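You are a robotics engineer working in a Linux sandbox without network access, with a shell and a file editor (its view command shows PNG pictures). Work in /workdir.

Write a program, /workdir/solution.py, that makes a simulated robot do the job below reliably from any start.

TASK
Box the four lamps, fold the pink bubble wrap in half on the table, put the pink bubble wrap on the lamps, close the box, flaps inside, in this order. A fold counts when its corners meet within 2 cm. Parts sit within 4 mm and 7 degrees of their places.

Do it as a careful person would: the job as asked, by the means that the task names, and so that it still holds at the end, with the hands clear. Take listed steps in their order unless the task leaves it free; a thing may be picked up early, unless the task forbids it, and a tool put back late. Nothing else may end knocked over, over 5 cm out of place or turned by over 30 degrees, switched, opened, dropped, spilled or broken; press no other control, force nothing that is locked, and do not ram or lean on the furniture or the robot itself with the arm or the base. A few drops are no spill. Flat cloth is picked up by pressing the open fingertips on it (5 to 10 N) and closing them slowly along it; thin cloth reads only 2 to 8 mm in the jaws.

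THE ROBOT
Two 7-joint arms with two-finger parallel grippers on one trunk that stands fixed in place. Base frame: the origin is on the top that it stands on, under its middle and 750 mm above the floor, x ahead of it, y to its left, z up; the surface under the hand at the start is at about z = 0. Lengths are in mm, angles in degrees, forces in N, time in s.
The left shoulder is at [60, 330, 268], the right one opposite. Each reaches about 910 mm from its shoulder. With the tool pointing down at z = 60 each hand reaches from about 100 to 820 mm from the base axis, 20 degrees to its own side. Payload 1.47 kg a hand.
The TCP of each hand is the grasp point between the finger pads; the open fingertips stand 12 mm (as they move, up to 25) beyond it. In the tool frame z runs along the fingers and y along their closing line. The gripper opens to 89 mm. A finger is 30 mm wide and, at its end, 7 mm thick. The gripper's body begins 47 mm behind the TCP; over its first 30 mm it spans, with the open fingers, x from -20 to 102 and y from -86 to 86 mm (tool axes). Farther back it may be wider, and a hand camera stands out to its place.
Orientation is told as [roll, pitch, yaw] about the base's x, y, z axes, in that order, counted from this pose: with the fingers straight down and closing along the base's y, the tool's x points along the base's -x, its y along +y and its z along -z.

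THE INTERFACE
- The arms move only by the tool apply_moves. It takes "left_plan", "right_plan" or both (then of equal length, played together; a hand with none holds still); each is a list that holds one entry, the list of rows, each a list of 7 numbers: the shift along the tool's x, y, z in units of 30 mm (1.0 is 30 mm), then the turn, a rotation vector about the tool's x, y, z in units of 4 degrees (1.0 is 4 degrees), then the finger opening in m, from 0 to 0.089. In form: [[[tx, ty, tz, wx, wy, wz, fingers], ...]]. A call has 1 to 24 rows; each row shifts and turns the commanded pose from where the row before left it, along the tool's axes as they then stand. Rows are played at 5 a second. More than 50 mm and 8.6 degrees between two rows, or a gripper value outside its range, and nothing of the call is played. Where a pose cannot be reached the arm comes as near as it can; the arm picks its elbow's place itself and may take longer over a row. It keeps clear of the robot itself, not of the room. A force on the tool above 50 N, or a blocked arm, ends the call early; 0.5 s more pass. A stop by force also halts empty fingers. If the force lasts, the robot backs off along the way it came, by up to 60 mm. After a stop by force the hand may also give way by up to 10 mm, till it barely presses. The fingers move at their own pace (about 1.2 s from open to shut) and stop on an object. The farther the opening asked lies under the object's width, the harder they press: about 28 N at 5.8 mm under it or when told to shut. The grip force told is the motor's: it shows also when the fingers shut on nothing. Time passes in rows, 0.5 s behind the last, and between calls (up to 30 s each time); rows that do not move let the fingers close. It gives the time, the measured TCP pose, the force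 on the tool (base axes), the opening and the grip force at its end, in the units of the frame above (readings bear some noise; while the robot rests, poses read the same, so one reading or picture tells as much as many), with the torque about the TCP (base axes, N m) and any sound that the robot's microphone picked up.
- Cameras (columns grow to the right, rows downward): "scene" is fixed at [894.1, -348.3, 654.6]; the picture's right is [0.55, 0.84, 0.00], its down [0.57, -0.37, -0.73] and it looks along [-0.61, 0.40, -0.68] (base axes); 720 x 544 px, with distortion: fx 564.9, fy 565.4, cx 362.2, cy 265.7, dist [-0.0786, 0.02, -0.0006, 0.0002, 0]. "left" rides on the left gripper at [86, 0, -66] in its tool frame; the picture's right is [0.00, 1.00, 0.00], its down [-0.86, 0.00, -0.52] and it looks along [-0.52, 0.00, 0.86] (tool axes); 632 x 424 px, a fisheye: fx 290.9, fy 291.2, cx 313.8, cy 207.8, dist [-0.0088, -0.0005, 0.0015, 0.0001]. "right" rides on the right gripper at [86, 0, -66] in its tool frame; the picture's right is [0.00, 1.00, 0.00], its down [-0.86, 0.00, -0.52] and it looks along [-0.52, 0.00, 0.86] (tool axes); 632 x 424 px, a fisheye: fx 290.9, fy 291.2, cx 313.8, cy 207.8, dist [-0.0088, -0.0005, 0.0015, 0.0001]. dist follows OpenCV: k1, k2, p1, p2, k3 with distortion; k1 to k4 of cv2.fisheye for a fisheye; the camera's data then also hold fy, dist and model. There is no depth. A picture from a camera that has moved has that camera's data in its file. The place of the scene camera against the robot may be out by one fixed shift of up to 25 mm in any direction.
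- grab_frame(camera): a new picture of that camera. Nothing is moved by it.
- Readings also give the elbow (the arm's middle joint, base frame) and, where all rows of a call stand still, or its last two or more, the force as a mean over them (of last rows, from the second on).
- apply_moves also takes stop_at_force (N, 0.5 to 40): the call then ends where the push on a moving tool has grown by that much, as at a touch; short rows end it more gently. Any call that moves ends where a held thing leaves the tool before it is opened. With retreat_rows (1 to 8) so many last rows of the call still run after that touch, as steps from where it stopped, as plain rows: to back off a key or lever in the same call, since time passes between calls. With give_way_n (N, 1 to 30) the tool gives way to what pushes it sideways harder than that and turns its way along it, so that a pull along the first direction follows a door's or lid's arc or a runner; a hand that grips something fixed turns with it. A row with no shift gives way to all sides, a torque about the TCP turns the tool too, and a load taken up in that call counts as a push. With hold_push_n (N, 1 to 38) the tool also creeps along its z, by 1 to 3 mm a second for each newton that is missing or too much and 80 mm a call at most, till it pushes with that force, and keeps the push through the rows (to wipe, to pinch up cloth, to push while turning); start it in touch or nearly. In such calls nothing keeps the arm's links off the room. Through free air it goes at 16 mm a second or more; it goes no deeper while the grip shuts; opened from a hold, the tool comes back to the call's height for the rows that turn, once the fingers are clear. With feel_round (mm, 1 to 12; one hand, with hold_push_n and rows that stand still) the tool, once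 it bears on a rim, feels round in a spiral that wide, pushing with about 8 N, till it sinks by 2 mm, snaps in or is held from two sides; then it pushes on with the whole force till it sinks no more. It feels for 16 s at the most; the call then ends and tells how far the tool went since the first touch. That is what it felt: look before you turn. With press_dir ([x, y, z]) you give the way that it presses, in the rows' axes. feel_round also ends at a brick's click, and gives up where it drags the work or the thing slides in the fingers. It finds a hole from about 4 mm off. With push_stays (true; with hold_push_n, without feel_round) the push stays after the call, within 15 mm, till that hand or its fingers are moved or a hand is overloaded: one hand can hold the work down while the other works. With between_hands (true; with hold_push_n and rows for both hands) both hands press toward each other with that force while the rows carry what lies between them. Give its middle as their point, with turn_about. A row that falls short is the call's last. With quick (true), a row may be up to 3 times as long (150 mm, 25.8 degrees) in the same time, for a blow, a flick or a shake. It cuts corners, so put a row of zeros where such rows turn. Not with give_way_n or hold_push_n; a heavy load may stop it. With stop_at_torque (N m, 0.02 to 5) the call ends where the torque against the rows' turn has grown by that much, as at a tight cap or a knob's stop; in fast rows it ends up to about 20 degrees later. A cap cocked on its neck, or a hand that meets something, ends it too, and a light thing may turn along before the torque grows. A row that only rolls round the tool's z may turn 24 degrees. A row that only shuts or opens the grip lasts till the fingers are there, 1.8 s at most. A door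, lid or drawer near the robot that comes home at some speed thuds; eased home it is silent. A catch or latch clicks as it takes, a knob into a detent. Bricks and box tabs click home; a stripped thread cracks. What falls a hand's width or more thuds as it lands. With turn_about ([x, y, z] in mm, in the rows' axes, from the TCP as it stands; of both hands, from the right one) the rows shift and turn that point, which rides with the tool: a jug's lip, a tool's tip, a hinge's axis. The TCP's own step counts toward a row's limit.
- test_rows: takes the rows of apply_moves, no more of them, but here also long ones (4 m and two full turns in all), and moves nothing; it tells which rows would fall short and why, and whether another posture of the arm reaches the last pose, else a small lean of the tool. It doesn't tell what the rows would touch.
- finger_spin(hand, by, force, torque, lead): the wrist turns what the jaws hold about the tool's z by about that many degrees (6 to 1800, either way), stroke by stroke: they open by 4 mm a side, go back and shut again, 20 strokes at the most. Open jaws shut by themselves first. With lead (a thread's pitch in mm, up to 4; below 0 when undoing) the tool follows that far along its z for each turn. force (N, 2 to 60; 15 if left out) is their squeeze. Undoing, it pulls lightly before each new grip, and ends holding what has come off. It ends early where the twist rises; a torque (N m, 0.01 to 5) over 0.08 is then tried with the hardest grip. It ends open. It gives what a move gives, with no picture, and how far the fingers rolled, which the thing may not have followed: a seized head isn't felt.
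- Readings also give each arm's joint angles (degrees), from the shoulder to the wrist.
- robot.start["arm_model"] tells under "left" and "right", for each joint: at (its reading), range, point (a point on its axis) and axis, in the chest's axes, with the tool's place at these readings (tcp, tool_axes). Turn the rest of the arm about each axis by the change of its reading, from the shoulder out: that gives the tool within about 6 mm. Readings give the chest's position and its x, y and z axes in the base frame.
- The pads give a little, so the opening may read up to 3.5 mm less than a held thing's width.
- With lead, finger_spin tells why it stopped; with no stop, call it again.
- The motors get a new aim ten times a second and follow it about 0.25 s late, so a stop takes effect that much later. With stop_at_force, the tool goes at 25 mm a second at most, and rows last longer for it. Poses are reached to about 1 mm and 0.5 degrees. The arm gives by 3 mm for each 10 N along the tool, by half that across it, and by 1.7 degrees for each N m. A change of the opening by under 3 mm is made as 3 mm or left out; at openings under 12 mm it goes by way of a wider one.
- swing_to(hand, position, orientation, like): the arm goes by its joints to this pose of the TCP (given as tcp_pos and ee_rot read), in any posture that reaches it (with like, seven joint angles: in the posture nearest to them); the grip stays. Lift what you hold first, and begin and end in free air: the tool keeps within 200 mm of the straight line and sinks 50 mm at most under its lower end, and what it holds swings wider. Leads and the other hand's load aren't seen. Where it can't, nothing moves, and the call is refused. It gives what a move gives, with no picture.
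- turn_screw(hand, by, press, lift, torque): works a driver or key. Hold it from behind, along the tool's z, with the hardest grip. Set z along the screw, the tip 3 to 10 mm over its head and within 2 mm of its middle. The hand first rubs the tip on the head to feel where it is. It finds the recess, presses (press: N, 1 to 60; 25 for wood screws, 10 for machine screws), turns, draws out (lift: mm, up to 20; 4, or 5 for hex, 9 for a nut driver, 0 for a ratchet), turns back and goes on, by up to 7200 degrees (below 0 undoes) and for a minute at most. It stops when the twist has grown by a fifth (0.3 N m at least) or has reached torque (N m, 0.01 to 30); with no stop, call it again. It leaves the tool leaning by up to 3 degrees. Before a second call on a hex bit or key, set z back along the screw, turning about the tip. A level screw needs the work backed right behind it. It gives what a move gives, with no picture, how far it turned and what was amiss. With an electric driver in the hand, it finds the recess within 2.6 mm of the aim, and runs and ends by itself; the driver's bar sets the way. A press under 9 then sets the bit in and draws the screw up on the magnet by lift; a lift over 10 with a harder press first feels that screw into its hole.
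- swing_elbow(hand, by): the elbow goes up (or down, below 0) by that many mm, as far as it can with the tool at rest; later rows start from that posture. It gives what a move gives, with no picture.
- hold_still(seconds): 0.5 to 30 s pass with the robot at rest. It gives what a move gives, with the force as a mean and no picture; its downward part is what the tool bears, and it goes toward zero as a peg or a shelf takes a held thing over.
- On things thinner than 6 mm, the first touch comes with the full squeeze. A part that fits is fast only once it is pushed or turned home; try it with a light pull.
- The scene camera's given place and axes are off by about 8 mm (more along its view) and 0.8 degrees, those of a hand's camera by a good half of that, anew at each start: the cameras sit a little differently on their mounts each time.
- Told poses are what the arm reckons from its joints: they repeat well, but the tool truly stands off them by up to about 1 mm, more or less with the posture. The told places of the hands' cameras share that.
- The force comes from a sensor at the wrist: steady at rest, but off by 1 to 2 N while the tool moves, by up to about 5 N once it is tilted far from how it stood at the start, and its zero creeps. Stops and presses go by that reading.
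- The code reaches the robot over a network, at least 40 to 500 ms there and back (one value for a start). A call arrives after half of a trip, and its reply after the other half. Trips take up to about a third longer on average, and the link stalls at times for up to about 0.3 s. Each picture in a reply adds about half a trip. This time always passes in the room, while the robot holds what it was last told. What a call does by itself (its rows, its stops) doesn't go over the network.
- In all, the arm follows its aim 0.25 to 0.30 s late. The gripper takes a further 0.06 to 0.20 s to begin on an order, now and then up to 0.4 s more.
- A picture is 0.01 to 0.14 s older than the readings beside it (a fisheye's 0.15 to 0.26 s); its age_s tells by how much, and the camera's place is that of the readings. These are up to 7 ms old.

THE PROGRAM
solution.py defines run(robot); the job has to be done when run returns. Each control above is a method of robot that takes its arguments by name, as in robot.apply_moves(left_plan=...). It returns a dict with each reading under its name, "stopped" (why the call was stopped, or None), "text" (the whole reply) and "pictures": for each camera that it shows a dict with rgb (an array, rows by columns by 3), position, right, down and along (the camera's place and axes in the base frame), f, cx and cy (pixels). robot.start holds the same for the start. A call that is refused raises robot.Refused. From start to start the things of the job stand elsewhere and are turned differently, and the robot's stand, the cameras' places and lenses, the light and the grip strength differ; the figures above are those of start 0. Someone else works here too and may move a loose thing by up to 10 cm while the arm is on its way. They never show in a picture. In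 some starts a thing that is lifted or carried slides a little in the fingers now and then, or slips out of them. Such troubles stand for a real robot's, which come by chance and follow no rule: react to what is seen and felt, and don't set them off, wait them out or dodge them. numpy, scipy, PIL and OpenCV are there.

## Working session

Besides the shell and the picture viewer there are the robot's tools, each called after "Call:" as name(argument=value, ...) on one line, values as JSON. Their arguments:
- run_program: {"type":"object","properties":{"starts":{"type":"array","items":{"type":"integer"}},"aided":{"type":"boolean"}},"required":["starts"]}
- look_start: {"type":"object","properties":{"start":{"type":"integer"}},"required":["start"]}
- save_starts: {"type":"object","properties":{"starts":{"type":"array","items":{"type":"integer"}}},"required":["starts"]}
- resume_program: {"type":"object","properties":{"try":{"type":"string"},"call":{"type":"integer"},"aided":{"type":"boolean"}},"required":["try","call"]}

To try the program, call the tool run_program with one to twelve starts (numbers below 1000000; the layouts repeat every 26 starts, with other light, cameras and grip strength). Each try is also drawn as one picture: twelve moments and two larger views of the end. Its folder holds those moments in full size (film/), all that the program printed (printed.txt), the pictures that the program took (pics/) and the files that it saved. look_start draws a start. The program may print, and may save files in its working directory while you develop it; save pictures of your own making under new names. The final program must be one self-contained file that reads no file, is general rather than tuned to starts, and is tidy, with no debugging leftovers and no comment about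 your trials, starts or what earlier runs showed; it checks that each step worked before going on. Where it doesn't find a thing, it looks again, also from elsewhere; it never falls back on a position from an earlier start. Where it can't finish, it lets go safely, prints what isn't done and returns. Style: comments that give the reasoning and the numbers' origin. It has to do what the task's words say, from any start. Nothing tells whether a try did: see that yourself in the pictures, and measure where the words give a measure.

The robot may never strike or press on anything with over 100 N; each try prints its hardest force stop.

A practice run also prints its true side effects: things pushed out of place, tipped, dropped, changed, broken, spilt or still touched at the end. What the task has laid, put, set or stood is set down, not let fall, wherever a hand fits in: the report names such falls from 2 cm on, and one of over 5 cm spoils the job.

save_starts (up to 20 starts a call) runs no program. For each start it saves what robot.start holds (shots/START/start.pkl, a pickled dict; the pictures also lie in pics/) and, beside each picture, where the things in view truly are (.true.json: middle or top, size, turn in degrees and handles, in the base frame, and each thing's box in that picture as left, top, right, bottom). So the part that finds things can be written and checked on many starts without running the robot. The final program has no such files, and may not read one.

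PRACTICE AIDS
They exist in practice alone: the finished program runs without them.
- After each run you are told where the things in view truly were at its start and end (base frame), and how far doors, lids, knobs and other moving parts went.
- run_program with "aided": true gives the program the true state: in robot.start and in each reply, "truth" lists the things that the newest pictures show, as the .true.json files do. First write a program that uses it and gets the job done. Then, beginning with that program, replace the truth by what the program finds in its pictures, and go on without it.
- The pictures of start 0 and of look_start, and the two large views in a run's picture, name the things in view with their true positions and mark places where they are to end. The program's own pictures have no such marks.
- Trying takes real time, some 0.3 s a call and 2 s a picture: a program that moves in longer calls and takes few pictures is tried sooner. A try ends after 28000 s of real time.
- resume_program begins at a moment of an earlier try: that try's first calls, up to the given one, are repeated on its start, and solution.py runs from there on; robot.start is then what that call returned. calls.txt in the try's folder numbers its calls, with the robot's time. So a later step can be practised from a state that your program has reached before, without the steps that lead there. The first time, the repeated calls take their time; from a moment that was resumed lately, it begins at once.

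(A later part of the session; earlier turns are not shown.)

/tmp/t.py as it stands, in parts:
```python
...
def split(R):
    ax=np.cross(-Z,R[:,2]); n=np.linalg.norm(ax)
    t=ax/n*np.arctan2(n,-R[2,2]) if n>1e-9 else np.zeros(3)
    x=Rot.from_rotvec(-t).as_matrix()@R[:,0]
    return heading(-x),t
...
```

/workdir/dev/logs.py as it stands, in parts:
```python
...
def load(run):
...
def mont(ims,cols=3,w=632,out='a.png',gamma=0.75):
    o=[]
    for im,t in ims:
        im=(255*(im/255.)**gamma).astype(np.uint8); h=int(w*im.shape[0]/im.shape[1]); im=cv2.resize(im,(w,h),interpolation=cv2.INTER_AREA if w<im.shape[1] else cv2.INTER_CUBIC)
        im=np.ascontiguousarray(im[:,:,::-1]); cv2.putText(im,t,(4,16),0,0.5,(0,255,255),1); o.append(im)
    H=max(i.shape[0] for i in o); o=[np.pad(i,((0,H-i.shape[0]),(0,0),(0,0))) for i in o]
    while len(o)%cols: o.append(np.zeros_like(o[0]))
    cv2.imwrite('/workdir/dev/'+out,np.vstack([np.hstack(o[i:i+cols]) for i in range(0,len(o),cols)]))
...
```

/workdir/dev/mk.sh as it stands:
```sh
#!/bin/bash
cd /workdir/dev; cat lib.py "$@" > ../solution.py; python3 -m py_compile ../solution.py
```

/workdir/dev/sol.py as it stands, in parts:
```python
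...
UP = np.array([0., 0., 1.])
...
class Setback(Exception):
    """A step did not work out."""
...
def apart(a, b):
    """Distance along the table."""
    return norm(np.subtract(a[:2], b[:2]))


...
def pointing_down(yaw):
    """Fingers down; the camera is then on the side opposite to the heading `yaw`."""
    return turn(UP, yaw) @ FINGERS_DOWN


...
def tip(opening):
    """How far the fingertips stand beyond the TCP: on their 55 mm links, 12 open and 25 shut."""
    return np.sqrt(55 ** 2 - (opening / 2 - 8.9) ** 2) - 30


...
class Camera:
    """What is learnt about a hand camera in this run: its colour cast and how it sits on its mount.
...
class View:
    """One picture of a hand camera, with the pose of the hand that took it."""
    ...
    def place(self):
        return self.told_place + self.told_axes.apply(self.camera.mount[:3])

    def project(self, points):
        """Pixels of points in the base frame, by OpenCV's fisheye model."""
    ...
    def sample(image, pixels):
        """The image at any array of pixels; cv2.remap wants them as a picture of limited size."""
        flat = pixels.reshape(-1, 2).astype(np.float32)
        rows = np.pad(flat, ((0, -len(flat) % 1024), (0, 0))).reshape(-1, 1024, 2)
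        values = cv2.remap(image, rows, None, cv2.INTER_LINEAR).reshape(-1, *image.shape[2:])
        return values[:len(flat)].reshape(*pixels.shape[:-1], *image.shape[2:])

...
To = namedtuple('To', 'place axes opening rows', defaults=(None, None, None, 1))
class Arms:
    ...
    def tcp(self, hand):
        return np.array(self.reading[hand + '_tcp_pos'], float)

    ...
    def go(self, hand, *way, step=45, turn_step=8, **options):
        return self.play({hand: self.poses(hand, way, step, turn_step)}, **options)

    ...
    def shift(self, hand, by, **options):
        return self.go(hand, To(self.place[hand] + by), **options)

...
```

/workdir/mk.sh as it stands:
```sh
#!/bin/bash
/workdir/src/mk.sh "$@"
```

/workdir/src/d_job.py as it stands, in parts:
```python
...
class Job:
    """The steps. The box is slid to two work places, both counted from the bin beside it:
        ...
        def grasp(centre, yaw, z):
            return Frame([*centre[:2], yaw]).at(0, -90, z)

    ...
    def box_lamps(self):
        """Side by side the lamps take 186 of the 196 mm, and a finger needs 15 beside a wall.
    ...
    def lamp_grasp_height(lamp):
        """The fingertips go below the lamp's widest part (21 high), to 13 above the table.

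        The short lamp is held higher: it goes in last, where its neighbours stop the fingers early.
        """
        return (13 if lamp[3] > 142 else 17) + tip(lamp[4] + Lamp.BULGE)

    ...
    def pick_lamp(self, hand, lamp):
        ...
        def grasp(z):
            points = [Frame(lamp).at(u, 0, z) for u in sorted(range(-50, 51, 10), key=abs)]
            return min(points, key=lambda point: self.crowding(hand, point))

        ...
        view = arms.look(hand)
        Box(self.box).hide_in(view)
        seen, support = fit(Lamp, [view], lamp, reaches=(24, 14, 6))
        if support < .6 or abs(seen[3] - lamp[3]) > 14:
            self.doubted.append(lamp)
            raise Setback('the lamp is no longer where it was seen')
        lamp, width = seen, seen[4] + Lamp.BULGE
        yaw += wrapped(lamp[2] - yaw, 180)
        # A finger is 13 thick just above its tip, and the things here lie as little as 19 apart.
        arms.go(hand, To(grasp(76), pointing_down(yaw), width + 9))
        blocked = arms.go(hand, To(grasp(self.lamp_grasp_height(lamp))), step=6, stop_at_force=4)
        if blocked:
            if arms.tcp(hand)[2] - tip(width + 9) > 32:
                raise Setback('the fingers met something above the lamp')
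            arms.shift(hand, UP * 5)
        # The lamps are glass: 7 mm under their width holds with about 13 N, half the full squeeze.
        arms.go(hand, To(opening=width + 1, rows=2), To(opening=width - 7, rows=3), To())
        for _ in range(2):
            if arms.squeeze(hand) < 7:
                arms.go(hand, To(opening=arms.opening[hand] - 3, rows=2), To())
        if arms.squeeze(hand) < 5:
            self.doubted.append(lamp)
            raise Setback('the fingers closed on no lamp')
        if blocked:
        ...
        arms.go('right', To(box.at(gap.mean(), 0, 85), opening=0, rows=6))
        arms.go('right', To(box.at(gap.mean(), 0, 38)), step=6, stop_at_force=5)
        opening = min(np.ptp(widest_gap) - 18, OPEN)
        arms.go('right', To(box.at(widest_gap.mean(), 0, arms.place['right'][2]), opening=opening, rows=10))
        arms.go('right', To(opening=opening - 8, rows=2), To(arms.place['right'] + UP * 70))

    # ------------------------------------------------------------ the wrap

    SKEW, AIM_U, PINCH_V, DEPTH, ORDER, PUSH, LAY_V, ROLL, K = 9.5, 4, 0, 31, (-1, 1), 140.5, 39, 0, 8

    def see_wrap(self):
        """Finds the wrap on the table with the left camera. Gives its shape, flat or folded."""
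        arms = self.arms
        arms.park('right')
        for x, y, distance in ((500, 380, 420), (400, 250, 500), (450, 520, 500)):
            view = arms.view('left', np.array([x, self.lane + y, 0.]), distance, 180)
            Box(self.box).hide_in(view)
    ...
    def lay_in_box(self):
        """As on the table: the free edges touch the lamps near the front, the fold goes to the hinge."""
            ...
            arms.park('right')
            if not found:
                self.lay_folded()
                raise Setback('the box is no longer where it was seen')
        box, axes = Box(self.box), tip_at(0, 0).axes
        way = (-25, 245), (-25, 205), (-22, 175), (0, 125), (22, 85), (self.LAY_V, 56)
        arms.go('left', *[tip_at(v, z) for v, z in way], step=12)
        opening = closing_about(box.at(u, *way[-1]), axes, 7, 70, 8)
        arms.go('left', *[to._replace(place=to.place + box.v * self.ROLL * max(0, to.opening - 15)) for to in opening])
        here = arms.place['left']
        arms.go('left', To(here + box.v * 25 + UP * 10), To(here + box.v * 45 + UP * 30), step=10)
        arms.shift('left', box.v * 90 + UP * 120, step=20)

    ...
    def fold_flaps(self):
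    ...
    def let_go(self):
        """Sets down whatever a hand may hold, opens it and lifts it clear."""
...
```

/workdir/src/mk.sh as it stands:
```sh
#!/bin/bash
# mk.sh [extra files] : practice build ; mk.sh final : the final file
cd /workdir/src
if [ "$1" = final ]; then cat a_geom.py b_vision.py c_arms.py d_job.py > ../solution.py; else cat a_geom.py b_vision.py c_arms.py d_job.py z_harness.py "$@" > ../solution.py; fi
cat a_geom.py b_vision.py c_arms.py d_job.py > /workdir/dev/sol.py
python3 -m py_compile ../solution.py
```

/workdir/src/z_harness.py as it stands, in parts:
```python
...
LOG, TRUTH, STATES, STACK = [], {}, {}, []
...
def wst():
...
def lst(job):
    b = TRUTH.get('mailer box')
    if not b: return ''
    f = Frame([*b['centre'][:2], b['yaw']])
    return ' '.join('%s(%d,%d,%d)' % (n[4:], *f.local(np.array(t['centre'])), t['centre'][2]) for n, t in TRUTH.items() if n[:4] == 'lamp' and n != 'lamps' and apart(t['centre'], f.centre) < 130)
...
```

Call:
resume_program(try="063_start1105", call=266, aided=true)

```text
start 1105: the program ran to its end; ended at 550 s after 28 calls; force stops 0; side effects: none; picture: runs/066_start1105/film.png
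truly, at the start (base frame, mm): mailer box middle [439.0, -202.0, 30.0], turned -78.0 degrees; long wrapped lamp middle [245.0, 262.0, 21.0], turned -91.0 degrees; short wrapped lamp middle [244.0, 183.0, 21.0], turned -99.0 degrees; long wrapped lamp middle [261.0, 111.0, 21.0], turned 89.0 degrees; long wrapped lamp middle [225.0, 13.0, 21.0], turned -62.0 degrees; pink bubble wrap middle [540.0, 115.0, 2.0], its own corners [[458.0, 270.0, 2.0], [458.0, -40.0, 3.0], [622.0, -40.0, 2.0], [623.0, 270.0, 2.0]], 100% lying open; table top [350.0, 50.0, 0.0], turned -90.0 degrees; lamps top [439.0, -202.0, 45.0], turned -78.0 degrees; mailer box left flap middle [412.0, -67.0, 58.0], turned to 180.1 degrees (shut 0.0, open 180.0); mailer box lid middle [615.0, -163.0, 60.0], turned to 180.9 degrees (shut 0.0, open 180.0); mailer box right flap middle [470.0, -331.0, 76.0], turned to 152.1 degrees (shut 0.0, open 180.0); mailer box tuck flap middle [706.0, -143.0, 74.0], turned to 68.0 degrees (shut 90.0, open 0.0); white weighing tray middle [295.0, 358.0, 13.0], turned -90.0 degrees; green pass sticker middle [300.0, 455.0, 1.0], turned -80.0 degrees; green pass sticker middle [350.0, 458.0, 1.0], turned -70.0 degrees; sticker sheet middle [300.0, 455.0, 0.0], turned -86.0 degrees
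truly, at the end (base frame, mm): mailer box middle [498.0, -211.0, 30.0], turned -90.0 degrees; long wrapped lamp middle [264.0, 266.0, 21.0], turned -91.0 degrees; short wrapped lamp middle [498.0, -135.0, 24.0], turned -92.0 degrees; long wrapped lamp middle [496.0, -239.0, 24.0], turned 85.0 degrees; long wrapped lamp middle [497.0, -282.0, 24.0], turned -88.0 degrees; pink bubble wrap middle [540.0, 115.0, 2.0], its own corners [[458.0, 270.0, 2.0], [458.0, -40.0, 3.0], [622.0, -40.0, 2.0], [623.0, 270.0, 2.0]], 100% lying open; table top [350.0, 50.0, 0.0], turned -90.0 degrees; lamps top [498.0, -211.0, 45.0], turned -90.0 degrees; white weighing tray middle [314.0, 352.0, 13.0], turned -90.0 degrees; green pass sticker middle [350.0, 458.0, 1.0], turned -70.0 degrees; green pass sticker middle [300.0, 455.0, 1.0], turned -80.0 degrees; sticker sheet middle [300.0, 455.0, 0.0], turned -86.0 degrees; marker pen middle [460.0, 470.0, 9.0], turned -70.0 degrees; green pass sticker middle [250.0, 451.0, 1.0], turned -90.0 degrees; parcel scale tare button middle [238.0, 591.0, 19.0], slid to -0.0 (shut 0.0, open 2.0); packing card middle [580.0, 520.0, 1.0], turned -2.0 degrees
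truly, parts that move: mailer box left flap turns from 0 (shut) to 180 (open) degrees: 180.1 at the start, 180.1 to 180.4 on the way, 180.4 at the end; mailer box lid turns from 0 (shut) to 180 (open) degrees: 180.9 at the start, 180.9 to 184 on the way, 184 at the end; mailer box right flap turns from 0 (shut) to 180 (open) degrees: 152.1 at the start, 152.1 to 152.3 on the way, 152.3 at the end; mailer box tuck flap turns from 90 (shut) to 0 (open) degrees: 68 at the start, 68 to 68 on the way, 68 at the end; parcel scale tare button slides from 0 (shut) to 2 (open) mm: -0 at the start, -0 to -0 on the way, -0 at the end
063_start1105:266
20 False tip z 8.3 [390.  250.7  29.1] 60.0 [-0.6, 0.0, -0.3] [0.0, -0.09, 0.02] [313.0, 351.0, 13.0]
17 False tip z 8.2 [390.  254.2  29. ] 60.0 [-0.5, 0.1, -0.3] [-0.03, -0.08, 0.01] [313.0, 351.0, 13.0]
15 False tip z 8.0 [389.6 255.6  28.8] 60.0 [-0.4, -0.2, -0.4] [0.01, -0.06, 0.01] [313.0, 351.0, 13.0]
13 True tip z 17.7 [389.7 258.   38.5] 60.0 [-0.5, -0.3, 0.6] [0.05, -0.12, 0.0] [314.0, 351.0, 13.0]
11 True tip z 17.6 [389.9 260.2  38.4] 60.0 [-0.3, -0.4, 0.4] [0.06, -0.03, 0.01] [314.0, 352.0, 13.0]
9 True tip z 17.6 [390.2 262.   38.4] 60.0 [-0.4, -0.3, -0.3] [0.04, -0.08, 0.01] [314.0, 352.0, 13.0]
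```

```bash
cd /workdir/src; PYTHONPATH=../dev python3 - <<'E'
s=open('d_job.py').read()
def rep(a,b):
    global s
    assert s.count(a)==1,(s.count(a),a); s=s.replace(a,b)
rep('''        # A finger is 13 thick just above its tip, and the things here lie as little as 19 apart.
        arms.go(hand, To(grasp(76), pointing_down(yaw), width + 9))
        blocked = arms.go(hand, To(grasp(self.lamp_grasp_height(lamp))), step=6, stop_at_force=4)
        if blocked:
            if arms.tcp(hand)[2] - tip(width + 9) > 32:
                raise Setback('the fingers met something above the lamp')
            arms.shift(hand, UP * 5)
''','''        # A finger is 14 thick from 8 above its tip on, and the things here lie as little as 19 apart.
        arms.go(hand, To(grasp(76), pointing_down(yaw), width + 9))
        if arms.go(hand, To(grasp(self.lamp_grasp_height(lamp))), step=6, stop_at_force=3):
            arms.shift(hand, UP * 3)  # the fingertips come forward that much as they close
        tips = arms.tcp(hand)[2] - tip(width)
        if tips > 33:
            raise Setback('the fingers met something above the lamp')
''')
rep('''        if blocked:
            # Held this high it can't be carried, but it can be slid to the side with more room.''','''        if tips > 21:
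            # Held above its widest part it can't be carried, but it can be slid to the side with more room.''')
open('d_job.py','w').write(s)
E
cat > ../x/p4.py <<'E'
def body(job):
    arms = job.arms
    for _ in range(4):
        try: job.box_lamps(); break
        except Setback as e: print('SETBACK', e, TRUTH['white weighing tray']['centre'], TRUTH['lamp170']['centre']); job.let_go()
    print(lst(job), TRUTH['white weighing tray']['centre'])
E
python3 res.py ../x/p4.py 063_start1105:102 063_start1105:266
```

```text
063_start1105:102 102 see_box 186.8
063_start1105:266 266 see_box 497.6
```

Call:
resume_program(try="063_start1105", call=266, aided=true)

```text
start 1105: the program ran to its end; ended at 601 s after 55 calls; force stops 0; side effects: none; picture: runs/067_start1105/film.png
truly, at the start (base frame, mm): mailer box middle [439.0, -202.0, 30.0], turned -78.0 degrees; long wrapped lamp middle [245.0, 262.0, 21.0], turned -91.0 degrees; short wrapped lamp middle [244.0, 183.0, 21.0], turned -99.0 degrees; long wrapped lamp middle [261.0, 111.0, 21.0], turned 89.0 degrees; long wrapped lamp middle [225.0, 13.0, 21.0], turned -62.0 degrees; pink bubble wrap middle [540.0, 115.0, 2.0], its own corners [[458.0, 270.0, 2.0], [458.0, -40.0, 3.0], [622.0, -40.0, 2.0], [623.0, 270.0, 2.0]], 100% lying open; table top [350.0, 50.0, 0.0], turned -90.0 degrees; lamps top [439.0, -202.0, 45.0], turned -78.0 degrees; mailer box left flap middle [412.0, -67.0, 58.0], turned to 180.1 degrees (shut 0.0, open 180.0); mailer box lid middle [615.0, -163.0, 60.0], turned to 180.9 degrees (shut 0.0, open 180.0); mailer box right flap middle [470.0, -331.0, 76.0], turned to 152.1 degrees (shut 0.0, open 180.0); mailer box tuck flap middle [706.0, -143.0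, 74.0], turned to 68.0 degrees (shut 90.0, open 0.0); white weighing tray middle [295.0, 358.0, 13.0], turned -90.0 degrees; green pass sticker middle [300.0, 455.0, 1.0], turned -80.0 degrees; green pass sticker middle [350.0, 458.0, 1.0], turned -70.0 degrees; sticker sheet middle [300.0, 455.0, 0.0], turned -86.0 degrees
truly, at the end (base frame, mm): mailer box middle [498.0, -210.0, 30.0], turned -90.0 degrees; long wrapped lamp middle [498.0, -187.0, 24.0], turned -89.0 degrees; short wrapped lamp middle [498.0, -135.0, 24.0], turned -92.0 degrees; long wrapped lamp middle [496.0, -239.0, 24.0], turned 86.0 degrees; long wrapped lamp middle [497.0, -282.0, 24.0], turned -88.0 degrees; pink bubble wrap middle [540.0, 115.0, 2.0], its own corners [[458.0, 270.0, 2.0], [458.0, -40.0, 3.0], [622.0, -40.0, 2.0], [623.0, 270.0, 2.0]], 100% lying open; table top [350.0, 50.0, 0.0], turned -90.0 degrees; lamps top [498.0, -210.0, 45.0], turned -90.0 degrees; mailer box right flap middle [500.0, -343.0, 76.0], turned to 152.4 degrees (shut 0.0, open 180.0); mailer box left flap middle [502.0, -73.0, 58.0], turned to 180.4 degrees (shut 0.0, open 180.0); parcel scale tare button middle [238.0, 591.0, 19.0], slid to -0.0 (shut 0.0, open 2.0); mailer box lid middle [678.0, -212.0, 55.0], turned to 184.2 degrees (shut 0.0, open 180.0); parcel scale middle [345.0, 665.0, 9.0], turned -90.0 degrees; green pass sticker middle [250.0, 451.0, 1.0], turned -90.0 degrees; green pass sticker middle [300.0, 455.0, 1.0], turned -80.0 degrees; sticker sheet middle [300.0, 455.0, 0.0], turned -86.0 degrees
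truly, parts that move: mailer box left flap turns from 0 (shut) to 180 (open) degrees: 180.1 at the start, 180.1 to 180.4 on the way, 180.4 at the end; mailer box lid turns from 0 (shut) to 180 (open) degrees: 180.9 at the start, 180.9 to 184.2 on the way, 184.2 at the end; mailer box right flap turns from 0 (shut) to 180 (open) degrees: 152.1 at the start, 152.1 to 152.4 on the way, 152.4 at the end; mailer box tuck flap turns from 90 (shut) to 0 (open) degrees: 68 at the start, 67.9 to 68 on the way, 67.9 at the end; parcel scale tare button slides from 0 (shut) to 2 (open) mm: -0 at the start, -0 to -0 on the way, -0 at the end
063_start1105:266
SETBACK a finger had no room beside the lamp [314.0, 351.0, 13.0] [264.0, 255.0, 21.0]
170(-23,0,24) 134(-75,0,24) 171(29,-2,24) 158(72,-1,24) [314.0, 351.0, 13.0]
```

```bash
cd /workdir; grep 'pick_lamp\|put_lamp\|offset' runs/067*/notes.txt | cut -c1-200;  grep -v '^W' runs/067*/trace.txt | cut -c1-160; for d in 063_start1111 063_start1103 063_start1109; do echo $d; grep '^W' runs/$d/trace.txt | grep 'lay_folded\|take_by\|lay_in' | cut -c1-165; done
```

```text
    pick_lamp 283 SETBACK a finger had no room beside the lamp
  pick_lamp 303-310 t580 right [263.3 256.5  -1.4 165.4  45.7] w48.1 f10.3
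    lamp_offset 313-313 t585 2.3
  put_lamp 310-317 t595 u-22 high 19 170(-23,0,24) 134(-75,0,24) 171(29,-2,24) 158(72,-1,24)
293 ['pick_lamp'] lamp170 [264.0, 268.0, 21.0] -> [264.0, 256.0, 21.0] hand 29 [250. 590. 320.] [263. 254.  50.]
311 ['put_lamp'] lamp170 [264.0, 257.0, 21.0] -> [500.0, -188.0, 89.0] hand 14 [250. 590. 320.] [ 498. -188.  103.]
315 ['put_lamp'] lamp170 [497.0, -187.0, 87.0] -> [497.0, -188.0, 40.0] hand 15 [250. 590. 320.] [ 496. -188.   54.]
316 ['put_lamp'] lamp170 [497.0, -188.0, 40.0] -> [498.0, -187.0, 24.0] hand 16 [250. 590. 320.] [ 496. -187.   56.]
063_start1111
W 180 lay_folded wrap top180 dx-13 dy-60 rot-13 gaps 66 77
W 181 lay_folded wrap top34 dx-9 dy+0 rot+0 gaps 11 11
W 182 lay_folded wrap top44 dx+0 dy-0 rot+9 gaps 7 6
W 183 lay_folded wrap top44 dx+2 dy+9 rot+14 gaps 6 17
W 217 take_by_fold wrap top44 dx+2 dy+9 rot+14 gaps 6 17
W 218 take_by_fold wrap top44 dx+2 dy+9 rot+14 gaps 6 17
W 219 take_by_fold wrap top44 dx+2 dy+9 rot+14 gaps 6 17
W 220 take_by_fold wrap top44 dx+2 dy+9 rot+14 gaps 6 17
W 222 take_by_fold wrap top47 dx+2 dy+6 rot+13 gaps 6 14
W 223 take_by_fold wrap top38 dx+4 dy+1 rot+12 gaps 9 9
W 224 take_by_fold wrap top274 dx+2 dy-34 rot-1 gaps 41 53
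W 225 lay_in_box wrap top260 dx+5 dy-44 rot+5 gaps 54 59 in box c(0,-51) yaw1 (-86,-53,126) (-80,-101,151) (85,-90,152) (72,-47,112)
W 226 lay_in_box wrap top260 dx+4 dy-44 rot+3 gaps 51 59 in box c(0,-49) yaw2 (-86,-51,126) (-79,-96,148) (85,-86,150) (72,-43,111)
W 227 lay_in_box wrap top260 dx+4 dy-46 rot+4 gaps 54 60 in box c(0,-49) yaw2 (-86,-49,125) (-79,-97,148) (85,-86,150) (72,-41,111)
W 229 lay_in_box wrap top85 dx+4 dy+0 rot+4 gaps 6 16 in box c(1,-17) yaw-1 (-83,-83,31) (-79,-86,35) (86,-84,47) (82,-86,32)
W 230 lay_in_box wrap top88 dx+4 dy+0 rot+11 gaps 8 9 in box c(-1,-17) yaw-2 (-85,-80,35) (-80,-86,37) (85,-80,46) (80,-86,41)
W 231 lay_in_box wrap top85 dx+9 dy+13 rot+18 gaps 12 25 in box c(0,-10) yaw-1 (-85,-81,37) (-75,-77,43) (89,-63,49) (80,-86,41)
W 232 lay_in_box wrap top86 dx+8 dy+14 rot+19 gaps 13 27 in box c(0,-9) yaw-1 (-85,-81,37) (-75,-76,43) (89,-61,49) (80,-86,41)
063_start1103
W 195 lay_folded wrap top180 dx-7 dy-48 rot-13 gaps 48 64
W 196 lay_folded wrap top39 dx-6 dy-2 rot+4 gaps 9 8
W 197 lay_folded wrap top44 dx-3 dy-10 rot+7 gaps 14 8
W 198 lay_folded wrap top43 dx+4 dy+4 rot+16 gaps 8 14
W 232 take_by_fold wrap top44 dx+6 dy+10 rot+19 gaps 9 21
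W 233 take_by_fold wrap top44 dx+6 dy+10 rot+19 gaps 9 21
W 234 take_by_fold wrap top44 dx+6 dy+10 rot+19 gaps 9 21
W 235 take_by_fold wrap top44 dx+6 dy+10 rot+19 gaps 9 21
W 237 take_by_fold wrap top47 dx+6 dy+6 rot+19 gaps 9 17
W 238 take_by_fold wrap top32 dx+6 dy-2 rot+17 gaps 14 10
W 239 take_by_fold wrap top275 dx+2 dy-26 rot-19 gaps 22 52
W 240 lay_in_box wrap top261 dx+4 dy-36 rot-5 gaps 39 55 in box c(4,-50) yaw6 (-79,-67,130) (-72,-101,148) (92,-86,155) (77,-47,118)
W 241 lay_in_box wrap top261 dx+4 dy-34 rot-5 gaps 37 54 in box c(3,-49) yaw6 (-79,-65,129) (-72,-97,146) (92,-83,154) (77,-46,117)
W 242 lay_in_box wrap top261 dx+5 dy-35 rot-4 gaps 38 54 in box c(4,-49) yaw6 (-79,-64,128) (-72,-97,145) (92,-83,154) (77,-46,117)
W 244 lay_in_box wrap top77 dx+10 dy-2 rot+18 gaps 29 12 in box c(4,-14) yaw-1 (-80,-80,39) (-70,-92,64) (93,-77,50) (85,-84,45)
W 245 lay_in_box wrap top90 dx+8 dy-5 rot+24 gaps 30 12 in box c(8,-14) yaw-2 (-77,-75,40) (-69,-93,63) (95,-75,52) (87,-82,46)
W 246 lay_in_box wrap top84 dx+7 dy+7 rot+18 gaps 10 18 in box c(8,-7) yaw-2 (-77,-75,38) (-69,-78,43) (95,-65,50) (88,-81,44)
W 247 lay_in_box wrap top84 dx+7 dy+7 rot+18 gaps 10 18 in box c(8,-7) yaw-2 (-77,-75,38) (-69,-78,43) (95,-65,50) (88,-81,44)
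063_start1109
W 181 lay_folded wrap top179 dx-2 dy-48 rot+1 gaps 56 62
W 182 lay_folded wrap top30 dx-6 dy-2 rot+3 gaps 9 9
W 183 lay_folded wrap top44 dx-1 dy-16 rot+11 gaps 21 10
W 184 lay_folded wrap top44 dx-1 dy-16 rot+11 gaps 21 10
W 218 take_by_fold wrap top44 dx-1 dy-16 rot+11 gaps 21 10
W 219 take_by_fold wrap top44 dx-1 dy-16 rot+11 gaps 21 10
W 220 take_by_fold wrap top44 dx-1 dy-16 rot+11 gaps 21 10
W 221 take_by_fold wrap top44 dx-1 dy-16 rot+11 gaps 21 10
W 223 take_by_fold wrap top46 dx-0 dy-12 rot+11 gaps 19 8
W 224 take_by_fold wrap top33 dx-0 dy-4 rot+10 gaps 11 5
W 225 take_by_fold wrap top281 dx-1 dy-20 rot-11 gaps 18 41
W 226 lay_in_box wrap top267 dx-2 dy-27 rot-4 gaps 30 43 in box c(6,-44) yaw6 (-73,-66,141) (-75,-92,155) (90,-77,156) (81,-47,126)
W 227 lay_in_box wrap top267 dx-2 dy-26 rot-4 gaps 28 41 in box c(6,-44) yaw6 (-73,-65,141) (-74,-90,154) (90,-75,155) (81,-46,126)
W 228 lay_in_box wrap top267 dx-0 dy-27 rot-4 gaps 30 42 in box c(6,-44) yaw6 (-74,-63,140) (-74,-89,154) (90,-75,155) (81,-45,126)
W 230 lay_in_box wrap top78 dx+0 dy-4 rot+12 gaps 12 5 in box c(9,-3) yaw0 (-70,-72,40) (-70,-83,45) (94,-68,50) (95,-70,45)
W 231 lay_in_box wrap top88 dx-4 dy-12 rot+5 gaps 15 10 in box c(7,-12) yaw0 (-71,-71,38) (-75,-85,34) (89,-81,46) (93,-72,45)
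W 232 lay_in_box wrap top84 dx+2 dy+2 rot+15 gaps 7 11 in box c(8,-3) yaw0 (-72,-71,40) (-70,-77,43) (94,-61,50) (93,-72,45)
W 233 lay_in_box wrap top84 dx+2 dy+2 rot+15 gaps 7 11 in box c(8,-3) yaw0 (-72,-71,40) (-70,-77,43) (94,-61,50) (93,-72,45)
```

```bash
cd /workdir/src; PYTHONPATH=../dev python3 - <<'E'
s=open('d_job.py').read()
def rep(a,b):
    global s
    assert s.count(a)==1,(s.count(a),a); s=s.replace(a,b)
rep('''        arms.go('left', *[to._replace(place=to.place + box.v * self.ROLL * max(0, to.opening - 15)) for to in opening])
        here = arms.place['left']
        arms.go('left', To(here + box.v * 25 + UP * 10), To(here + box.v * 45 + UP * 30), step=10)
''','''        back = (box.v * 25 + UP * self.RISE) * self.ROLL
        arms.go('left', *[to._replace(place=to.place + back * np.clip((to.opening - 7) / 40, 0, 1)) for to in opening])
        here = arms.place['left'] - back
        arms.go('left', To(here + box.v * 25 + UP * self.RISE), To(here + box.v * 45 + UP * (20 + self.RISE)), step=10)
''')
rep("LAY_V, ROLL, K = 9.5, 4, 0, 31, (-1, 1), 140.5, 39, 0, 8","LAY_V, ROLL, K, RISE = 9, 4, 0, 31, (-1, 1), 140.5, 39, 0, 8, 10")
open('d_job.py','w').write(s)
E
cat > ../x/p3.py <<'E'
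def body(job):
    Job.ROLL, Job.RISE, Job.LAY_V = 1, 2, 39
    job.lay_in_box(); job.fold_flaps(); print(wst())
E
cat > ../dev/lay.sh <<'E'
#!/bin/bash
cd /workdir/src
python3 res.py ../x/p3.py 057_start1060:243 057_start1055:224 057_start1052:225 063_start1111:224 >/dev/null
E
grep -n 'lay_in_box' ../runs/063_start1111/notes.txt | cut -c1-60; ../dev/lay.sh
```

```text
58:  lay_in_box 224-232 t360  wrap top86 dx+8 dy+14 rot+19 g
```

Call:
resume_program(try="057_start1060", call=243, aided=true)

```text
start 1060: the program ran to its end; ended at 547 s after 37 calls; force stops 0; side effects: none; picture: runs/068_start1060/film.png
truly, at the start (base frame, mm): mailer box middle [243.0, -55.0, 30.0], turned -100.0 degrees; long wrapped lamp middle [299.0, 357.0, 21.0], turned -93.0 degrees; short wrapped lamp middle [244.0, 281.0, 21.0], turned -97.0 degrees; long wrapped lamp middle [304.0, 208.0, 21.0], turned -91.0 degrees; long wrapped lamp middle [299.0, 113.0, 21.0], turned -85.0 degrees; pink bubble wrap middle [490.0, 215.0, 2.0], its own corners [[408.0, 370.0, 2.0], [408.0, 60.0, 3.0], [573.0, 60.0, 2.0], [573.0, 370.0, 2.0]], 100% lying open; table top [300.0, 150.0, 0.0], turned -90.0 degrees; lamps top [243.0, -55.0, 45.0], turned -100.0 degrees; marker pen middle [410.0, 570.0, 9.0], turned -70.0 degrees; green pass sticker middle [300.0, 558.0, 1.0], turned -70.0 degrees; mailer box tuck flap middle [513.0, -101.0, 74.0], turned to 68.0 degrees (shut 90.0, open 0.0); mailer box lid middle [421.0, -85.0, 60.0], turned to 180.9 degrees (shut 0.0, open 180.0); white weighing tray middle [245.0, 458.0, 13.0], turned -90.0 degrees; packing card middle [530.0, 620.0, 1.0], turned -2.0 degrees; green pass sticker middle [250.0, 555.0, 1.0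], turned -80.0 degrees; sticker sheet middle [250.0, 555.0, 0.0], turned -86.0 degrees
truly, at the end (base frame, mm): mailer box middle [480.0, 15.0, 30.0], turned 0.0 degrees; long wrapped lamp middle [551.0, 14.0, 24.0], turned 2.0 degrees; short wrapped lamp middle [461.0, 14.0, 24.0], turned -2.0 degrees; long wrapped lamp middle [508.0, 14.0, 24.0], turned -1.0 degrees; long wrapped lamp middle [409.0, 16.0, 24.0], turned 3.0 degrees; pink bubble wrap middle [483.0, 17.0, 53.0], its own corners [[406.0, -55.0, 39.0], [404.0, -56.0, 44.0], [568.0, -34.0, 50.0], [571.0, -55.0, 45.0]], 48% lying open; table top [300.0, 150.0, 0.0], turned -90.0 degrees; lamps top [480.0, 15.0, 45.0], turned 0.0 degrees; mailer box left flap middle [410.0, 18.0, 80.0], turned to 35.9 degrees (shut 0.0, open 180.0); mailer box right flap middle [549.0, 18.0, 79.0], turned to 34.2 degrees (shut 0.0, open 180.0); mailer box lid middle [480.0, 195.0, 51.0], turned to 186.8 degrees (shut 0.0, open 180.0); green pass sticker middle [250.0, 555.0, 1.0], turned -80.0 degrees; sticker sheet middle [250.0, 555.0, 0.0], turned -86.0 degrees; parcel scale tare button middle [188.0, 691.0, 19.0], slid to -0.0 (shut 0.0, open 2.0); green pass sticker middle [300.0, 558.0, 1.0], turned -70.0 degrees; green pass sticker middle [200.0, 551.0, 1.0], turned -90.0 degrees
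truly, parts that move: mailer box tuck flap turns from 90 (shut) to 0 (open) degrees: 68 at the start, 67.9 to 68 on the way, 67.9 at the end; mailer box lid turns from 0 (shut) to 180 (open) degrees: 180.9 at the start, 180.9 to 186.8 on the way, 186.8 at the end; mailer box right flap turns from 0 (shut) to 180 (open) degrees: 152.5 at the start, 2.2 to 152.7 on the way, 34.2 at the end; mailer box left flap turns from 0 (shut) to 180 (open) degrees: 180.6 at the start, 2.7 to 180.7 on the way, 35.9 at the end; parcel scale tare button slides from 0 (shut) to 2 (open) mm: -0 at the start, -0 to -0 on the way, -0 at the end
057_start1060:243
wrap top73 dx-2 dy+10 rot+20 gaps 5 22 in box c(3,2) yaw0 (-74,-70,39) (-76,-71,44) (88,-48,50) (91,-70,45)
```

Call:
resume_program(try="063_start1111", call=224, aided=true)

```text
start 1111: the program ran to its end; ended at 419 s after 37 calls; force stops 0; side effects: none; picture: runs/069_start1111/film.png
truly, at the start (base frame, mm): mailer box middle [389.0, -183.0, 30.0], turned -36.0 degrees; long wrapped lamp middle [320.0, 247.0, 21.0], turned -91.0 degrees; short wrapped lamp middle [310.0, 180.0, 21.0], turned -88.0 degrees; long wrapped lamp middle [344.0, 110.0, 21.0], turned -85.0 degrees; long wrapped lamp middle [255.0, 21.0, 21.0], turned -77.0 degrees; pink bubble wrap middle [540.0, 115.0, 2.0], its own corners [[458.0, 270.0, 2.0], [458.0, -40.0, 3.0], [622.0, -40.0, 2.0], [623.0, 270.0, 2.0]], 100% lying open; table top [350.0, 50.0, 0.0], turned -90.0 degrees; lamps top [389.0, -183.0, 45.0], turned -36.0 degrees; mailer box left flap middle [280.0, -102.0, 49.0], turned to 194.3 degrees (shut 0.0, open 180.0); mailer box lid middle [494.0, -38.0, 53.0], turned to 185.6 degrees (shut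 0.0, open 180.0); mailer box right flap middle [499.0, -259.0, 76.0], turned to 152.3 degrees (shut 0.0, open 180.0); mailer box tuck flap middle [549.0, 39.0, 59.0], turned to 68.0 degrees (shut 90.0, open 0.0); white weighing tray middle [295.0, 358.0, 13.0], turned -90.0 degrees
truly, at the end (base frame, mm): mailer box middle [480.0, -81.0, 30.0], turned -2.0 degrees; long wrapped lamp middle [551.0, -84.0, 24.0], turned -1.0 degrees; short wrapped lamp middle [461.0, -83.0, 24.0], turned -5.0 degrees; long wrapped lamp middle [508.0, -82.0, 24.0], turned -4.0 degrees; long wrapped lamp middle [408.0, -74.0, 24.0], turned 0.0 degrees; pink bubble wrap middle [478.0, -85.0, 53.0], its own corners [[394.0, -157.0, 37.0], [393.0, -145.0, 44.0], [558.0, -146.0, 49.0], [558.0, -166.0, 43.0]], 49% lying open; table top [350.0, 50.0, 0.0], turned -90.0 degrees; lamps top [480.0, -81.0, 45.0], turned -2.0 degrees; mailer box left flap middle [408.0, -76.0, 83.0], turned to 41.5 degrees (shut 0.0, open 180.0); mailer box right flap middle [549.0, -81.0, 80.0], turned to 34.9 degrees (shut 0.0, open 180.0); mailer box lid middle [487.0, 97.0, 44.0], turned to 191.3 degrees (shut 0.0, open 180.0); parcel scale tare button middle [238.0, 591.0, 19.0], slid to -0.0 (shut 0.0, open 2.0); parcel scale middle [345.0, 665.0, 9.0], turned -90.0 degrees; green pass sticker middle [250.0, 451.0, 1.0], turned -90.0 degrees; green pass sticker middle [300.0, 455.0, 1.0], turned -80.0 degrees; sticker sheet middle [300.0, 455.0, 0.0], turned -86.0 degrees
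truly, parts that move: mailer box left flap turns from 0 (shut) to 180 (open) degrees: 194.3 at the start, 2.1 to 194.8 on the way, 41.5 at the end; mailer box lid turns from 0 (shut) to 180 (open) degrees: 185.6 at the start, 185.6 to 191.3 on the way, 191.3 at the end; mailer box right flap turns from 0 (shut) to 180 (open) degrees: 152.3 at the start, 2.6 to 152.9 on the way, 34.9 at the end; mailer box tuck flap turns from 90 (shut) to 0 (open) degrees: 68 at the start, 67.9 to 68 on the way, 67.9 at the end; parcel scale tare button slides from 0 (shut) to 2 (open) mm: -0 at the start, -0 to -0 on the way, -0 at the end; print key slides from 0 (shut) to 3 (open) mm: -0 at the start, -0 to -0 on the way, -0 at the end
063_start1111:224
wrap top73 dx-0 dy+15 rot+8 gaps 14 21 in box c(-1,-4) yaw-1 (-83,-78,37) (-84,-66,44) (80,-62,49) (80,-82,43)
```

```bash
cd /workdir/runs; for d in 068* 069*; do echo $d; grep '^W' $d/trace.txt | grep lay_in | tail -4 | cut -c1-165;  grep 'fold_flap ' $d/notes.txt | cut -c1-165; done
```

```text
068_start1060
W 249 lay_in_box wrap top79 dx+4 dy-1 rot+20 gaps 13 11 in box c(8,-9) yaw-1 (-72,-74,38) (-68,-86,39) (95,-68,50) (92,-77,45)
W 250 lay_in_box wrap top84 dx+0 dy-0 rot+19 gaps 11 11 in box c(6,-5) yaw-1 (-74,-68,40) (-73,-79,41) (91,-62,50) (91,-73,45)
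W 251 lay_in_box wrap top85 dx+1 dy+6 rot+21 gaps 6 19 in box c(6,0) yaw-1 (-74,-68,40) (-72,-73,43) (91,-54,51) (91,-73,45)
W 252 lay_in_box wrap top85 dx+1 dy+6 rot+21 gaps 6 19 in box c(6,0) yaw-1 (-74,-68,40) (-72,-73,43) (91,-54,51) (91,-73,45)
  fold_flap 256-264 t511  wrap top91 dx+4 dy+10 rot+30 gaps 8 27 in box c(6,1) yaw-2 (-74,-67,40) (-69,-73,43) (94,-48,55) (91,-74,46) boxerr [0.8 0.2 0.5] le35 li18
  fold_flap 268-276 t541  wrap top73 dx-2 dy+10 rot+20 gaps 5 22 in box c(3,2) yaw0 (-74,-70,39) (-76,-71,44) (88,-48,50) (91,-70,45) boxerr [-0.6  1.  -0.2] le36 li
069_start1111
W 230 lay_in_box wrap top84 dx+4 dy+1 rot+6 gaps 6 11 in box c(3,-16) yaw-1 (-80,-83,31) (-76,-86,35) (88,-82,47) (85,-86,37)
W 231 lay_in_box wrap top85 dx+10 dy+4 rot+16 gaps 12 17 in box c(5,-13) yaw-1 (-80,-80,36) (-70,-85,39) (95,-72,48) (85,-84,41)
W 232 lay_in_box wrap top86 dx+10 dy+10 rot+17 gaps 11 22 in box c(5,-10) yaw-1 (-80,-81,36) (-70,-80,41) (95,-66,49) (85,-84,42)
W 233 lay_in_box wrap top86 dx+10 dy+10 rot+17 gaps 11 22 in box c(5,-10) yaw-1 (-80,-81,36) (-70,-80,41) (95,-66,49) (85,-84,42)
  fold_flap 237-245 t389  wrap top87 dx+8 dy+16 rot+21 gaps 12 30 in box c(8,-3) yaw-4 (-79,-73,38) (-70,-67,44) (94,-59,51) (85,-87,44) boxerr [-0.8 -3.7  1.5] le40
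  fold_flap 249-257 t415  wrap top73 dx-0 dy+15 rot+8 gaps 14 21 in box c(-1,-4) yaw-1 (-83,-78,37) (-84,-66,44) (80,-62,49) (80,-82,43) boxerr [-2.1  1.6 -0.9] le42
```

```bash
cd /workdir/runs; python3 - <<'E'
import glob,re,pickle,numpy as np
rows=[]
for d in sorted(glob.glob('05[237]_*')+glob.glob('063_*')):
    N=open(d+'/notes.txt').read()
    m=re.search(r'lane (\S+)',N); f=[l for l in N.split('\n') if l.strip().startswith('see_fold') and 'dx' in l]
    if not m or not f: continue
    S=pickle.load(open(d+'/states.pkl','rb')); lane=[s['lane'] for k,s in S.items() if k!='model' and s['lane'] is not None][0]
    L=[l for l in pickle.load(open(d+'/log.pkl','rb')) if l['tag']=='see_fold'][0]
    C=np.array(L['truth']['pink bubble wrap']['own_corners']); y0=lane+545
    p=[float(x) for x in re.search(r'\[(.*?)\]',f[0])[1].split()]
    g=re.search(r'dx(\S+) dy(\S+) rot(\S+)',f[0])
    rows.append((int(g[2]),d,int(g[1]),int(g[3]),p[1]-y0,p[1]-y0-p[4],p[2],p[3],C[:,1]-y0, L['truth']['pink bubble wrap']['top_z']))
for r in sorted(rows): print('dy%+3d %s dx%+3d rot%+3d fold %5.1f edge %6.1f yaw %4.1f w %3.0f'%r[:8], r[8].round(), r[9])
E
```

```text
dy-16 063_start1109 dx -1 rot+11 fold   2.6 edge -136.0 yaw  2.2 w 172 [-119. -140. -134. -124.] 44.0
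dy-14 057_start1052 dx -3 rot+10 fold  -3.6 edge -140.0 yaw  3.4 w 173 [-123. -142. -134. -125.] 45.0
dy-12 052_start413 dx-15 rot +0 fold   1.3 edge -135.5 yaw  1.1 w 182 [-123. -135. -137. -125.] 46.0
dy-10 052_start305 dx-10 rot +3 fold   8.8 edge -128.9 yaw -1.8 w 178 [-116. -127. -134. -126.] 45.0
dy-10 052_start386 dx-11 rot +3 fold   7.9 edge -129.3 yaw -1.7 w 179 [-117. -129. -134. -125.] 47.0
dy-10 052_start548 dx -9 rot +5 fold   4.4 edge -132.4 yaw  1.9 w 178 [-119. -132. -129. -121.] 45.0
dy-10 052_start575 dx-15 rot +1 fold   6.0 edge -132.3 yaw -0.9 w 181 [-118. -129. -135. -125.] 46.0
dy -8 052_start494 dx-11 rot +2 fold   9.1 edge -128.5 yaw -2.9 w 179 [-116. -125. -135. -128.] 45.0
dy -8 053_start737 dx -2 rot+10 fold   4.2 edge -133.7 yaw  3.5 w 172 [-122. -135. -126. -123.] 43.0
dy -8 057_start1058 dx -2 rot+10 fold   3.6 edge -131.9 yaw  3.2 w 173 [-122. -135. -126. -123.] 44.0
dy -8 063_start1108 dx -1 rot+10 fold   5.5 edge -130.1 yaw  3.2 w 173 [-121. -134. -126. -123.] 43.0
dy -7 052_start332 dx -4 rot+10 fold   3.9 edge -131.6 yaw  1.4 w 174 [-119. -131. -128. -126.] 44.0
dy -7 057_start1048 dx -2 rot+12 fold   8.2 edge -127.8 yaw  1.1 w 173 [-116. -129. -126. -125.] 43.0
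dy -7 057_start1051 dx -5 rot +8 fold   9.6 edge -124.0 yaw  1.1 w 176 [-114. -125. -123. -120.] 44.0
dy -7 057_start1057 dx +0 rot+10 fold   4.9 edge -132.7 yaw  2.7 w 173 [-121. -133. -127. -125.] 44.0
dy -7 063_start1104 dx -3 rot+10 fold   6.1 edge -129.0 yaw  2.2 w 174 [-119. -131. -125. -123.] 44.0
dy -6 053_start629 dx -4 rot +9 fold   2.7 edge -132.6 yaw  5.1 w 174 [-124. -136. -123. -120.] 44.0
dy -6 053_start818 dx +2 rot+10 fold   4.3 edge -132.1 yaw  3.6 w 172 [-124. -135. -125. -124.] 44.0
dy -6 063_start1107 dx +2 rot+12 fold   9.1 edge -128.9 yaw  2.0 w 172 [-118. -131. -126. -125.] 42.0
dy -5 053_start926 dx +0 rot +6 fold  11.2 edge -127.8 yaw  0.6 w 173 [-120. -128. -127. -125.] 43.0
dy -4 053_start764 dx +4 rot+18 fold   8.3 edge -127.2 yaw  4.0 w 173 [-117. -131. -118. -123.] 43.0
dy -4 057_start1054 dx +0 rot+13 fold   7.8 edge -126.2 yaw  1.8 w 174 [-115. -127. -122. -125.] 45.0
dy -3 052_start359 dx-15 rot +0 fold  12.9 edge -122.0 yaw -2.7 w 183 [-115. -117. -128. -126.] 43.0
dy +3 063_start1102 dx +2 rot+16 fold  10.0 edge -121.8 yaw  1.5 w 174 [-118. -124. -112. -123.] 43.0
dy +4 052_start440 dx-24 rot -9 fold  14.0 edge -119.4 yaw  0.0 w 188 [-120. -110. -122. -123.] 45.0
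dy +4 052_start521 dx -2 rot+14 fold   9.6 edge -121.2 yaw -1.0 w 175 [-114. -117. -112. -124.] 44.0
dy +4 053_start683 dx +6 rot+19 fold  11.6 edge -122.8 yaw -0.6 w 174 [-118. -124. -114. -128.] 43.0
dy +4 053_start791 dx +5 rot+20 fold  11.0 edge -123.5 yaw  3.7 w 174 [-121. -128. -108. -122.] 43.0
dy +4 053_start899 dx +0 rot+15 fold   8.8 edge -122.6 yaw -0.2 w 174 [-120. -124. -113. -126.] 43.0
dy +4 057_start1050 dx +2 rot+18 fold   9.1 edge -122.9 yaw  0.2 w 174 [-118. -124. -112. -125.] 44.0
dy +4 057_start1060 dx -1 rot+16 fold   8.0 edge -124.4 yaw  2.0 w 174 [-123. -127. -111. -124.] 43.0
dy +4 063_start1100 dx +4 rot+19 fold  12.1 edge -120.5 yaw  0.6 w 174 [-116. -123. -111. -124.] 43.0
dy +6 052_start602 dx -7 rot +9 fold  11.3 edge -119.4 yaw -1.8 w 177 [-117. -115. -114. -125.] 47.0
dy +6 057_start1046 dx -6 rot+11 fold  12.7 edge -119.6 yaw -2.9 w 177 [-116. -115. -115. -127.] 44.0
dy +6 057_start1049 dx -4 rot+12 fold  13.1 edge -117.8 yaw -3.2 w 177 [-115. -114. -114. -127.] 45.0
dy +6 057_start1056 dx -6 rot+12 fold  10.8 edge -120.3 yaw -1.4 w 176 [-117. -117. -111. -124.] 45.0
dy +6 063_start1110 dx +0 rot+13 fold  13.4 edge -118.0 yaw -1.6 w 175 [-118. -119. -111. -124.] 44.0
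dy +7 052_start467 dx -8 rot+10 fold  10.4 edge -121.4 yaw -1.3 w 178 [-118. -115. -112. -125.] 45.0
dy +8 063_start1101 dx -2 rot+15 fold  13.7 edge -120.3 yaw -3.4 w 173 [-117. -116. -112. -128.] 44.0
dy +8 063_start1106 dx +2 rot+17 fold  18.7 edge -115.8 yaw -2.2 w 174 [-113. -114. -104. -121.] 44.0
dy +9 053_start845 dx -3 rot+12 fold  10.9 edge -121.7 yaw  1.1 w 174 [-123. -120. -108. -123.] 44.0
dy +9 057_start1055 dx -2 rot+14 fold  13.2 edge -119.9 yaw -2.9 w 174 [-116. -113. -111. -128.] 45.0
dy +9 063_start1111 dx +2 rot+14 fold  11.2 edge -126.5 yaw  0.0 w 174 [-125. -123. -110. -126.] 44.0
dy+10 053_start710 dx -2 rot+17 fold  11.8 edge -121.5 yaw -0.3 w 174 [-120. -118. -105. -124.] 44.0
dy+10 063_start1103 dx +6 rot+19 fold  16.2 edge -119.2 yaw  1.6 w 173 [-121. -121.  -98. -118.] 44.0
```

```bash
cd /workdir; cat dev/logs.py | head -40; cat > dev/t50.py <<'E'
import sys,pickle,glob,json,re
sys.path.insert(0,'/workdir/dev')
from sol import *
from logs import *
E
python3 - <<'E'
import pickle
L=pickle.load(open('/workdir/runs/063_start1103/log.pkl','rb')); print([(l['n'],l['tag'],l['cam']) for l in L][-22:])
E
```

```text
import pickle,glob,json,os,cv2,numpy as np
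def load(run):
    d=glob.glob(f'/workdir/runs/{run}')[0]
    L=pickle.load(open(d+'/log.pkl','rb')); fs=sorted(glob.glob(d+'/pics/*.png'),key=lambda f:int(os.path.basename(f).split('_')[0]))
    fs=[f for f in fs if not os.path.basename(f).startswith('000_')]
    assert len(fs)>=len(L),(len(fs),len(L))
    for e,f in zip(L,fs):
        assert e['cam'] in os.path.basename(f),(e['cam'],f)
        e['file']=f; e['pic']=json.load(open(f[:-4]+'.json')); e['pic']['rgb']=cv2.imread(f)[:,:,::-1].copy()
    return L
def mont(ims,cols=3,w=632,out='a.png',gamma=0.75):
    o=[]
    for im,t in ims:
        im=(255*(im/255.)**gamma).astype(np.uint8); h=int(w*im.shape[0]/im.shape[1]); im=cv2.resize(im,(w,h),interpolation=cv2.INTER_AREA if w<im.shape[1] else cv2.INTER_CUBIC)
        im=np.ascontiguousarray(im[:,:,::-1]); cv2.putText(im,t,(4,16),0,0.5,(0,255,255),1); o.append(im)
    H=max(i.shape[0] for i in o); o=[np.pad(i,((0,H-i.shape[0]),(0,0),(0,0))) for i in o]
    while len(o)%cols: o.append(np.zeros_like(o[0]))
    cv2.imwrite('/workdir/dev/'+out,np.vstack([np.hstack(o[i:i+cols]) for i in range(0,len(o),cols)]))
if __name__=='__main__':
    import sys
    ims=[]
    for r in sys.argv[1].split(','):
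        for e in load(r):
            if e['tag'] in sys.argv[2].split(','): ims.append((e['pic']['rgb'],r[-8:]+' '+e['tag']+' '+e['cam']))
    mont(ims,int(sys.argv[3]),int(sys.argv[4]))
[(161, 'see_lamps', 'right'), (165, 'pick_lamp', 'right'), (171, 'put_lamp', 'right'), (179, 'see_box', 'right'), (183, 'see_wrap', 'left'), (186, 'pinch_middle', 'left'), (190, 'pinch_middle', 'left'), (194, 'pinch_middle', 'left'), (202, 'see_fold', 'left'), (207, 'see_box', 'right'), (211, 'drag_box', 'right'), (221, 'see_box', 'right'), (224, 'see_box', 'right'), (227, 'see_box', 'right'), (231, 'see_fold', 'left'), (236, 'take_by_fold', 'left'), (243, 'lay_in_box', 'left'), (251, 'see_box', 'right'), (254, 'see_box', 'right'), (266, 'see_box', 'right'), (278, 'see_box', 'right'), (303, 'see_lowered_lid', 'right')]
```

```bash
cd /workdir/dev; cat > t50.py <<'E'
from sol import *
import logs
def mk(e):
    c=Camera(); vars(c).update(e['camera']); return View(c,e['pic'],e['p'],e['R'],e['g'])
ims=[]
for r in ('063_start1103','063_start1109','057_start1060','057_start1048'):
    L=logs.load(r)
    e=[x for x in L if x['tag']=='see_fold'][0]
    k=[i for i,x in enumerate(L) if x['tag']=='lay_in_box'][-1]
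    for e in (e,L[k+1]):
        v=mk(e); C=np.array(e['truth']['pink bubble wrap']['own_corners']); c=C.mean(0)
        x,y=np.meshgrid(np.arange(-110,110,.5),np.arange(165,-35,-.5))
        z=5 if e['tag']=='see_fold' else 48
        im=v.sample(v.rgb,v.project(np.stack([c[0]+x,c[1]+y,0*x+z],-1)))
        g=im.mean(2); m=np.median(g[200:300,150:300]); o=np.clip((g/m-1)*400+128,0,255).astype(np.uint8); o=cv2.cvtColor(o,cv2.COLOR_GRAY2RGB)
        for i,p in enumerate(C): cv2.circle(o,(int((p[0]-c[0]+110)*2),int((165-p[1]+c[1])*2)),2,(255,0,0) if i in(1,2) else (0,255,0),-1)
        ims.append((o,r[-4:]+' '+e['tag']))
logs.mont(ims,4,400,gamma=1)
E
python3 t50.py
```

```text
(no output)
```

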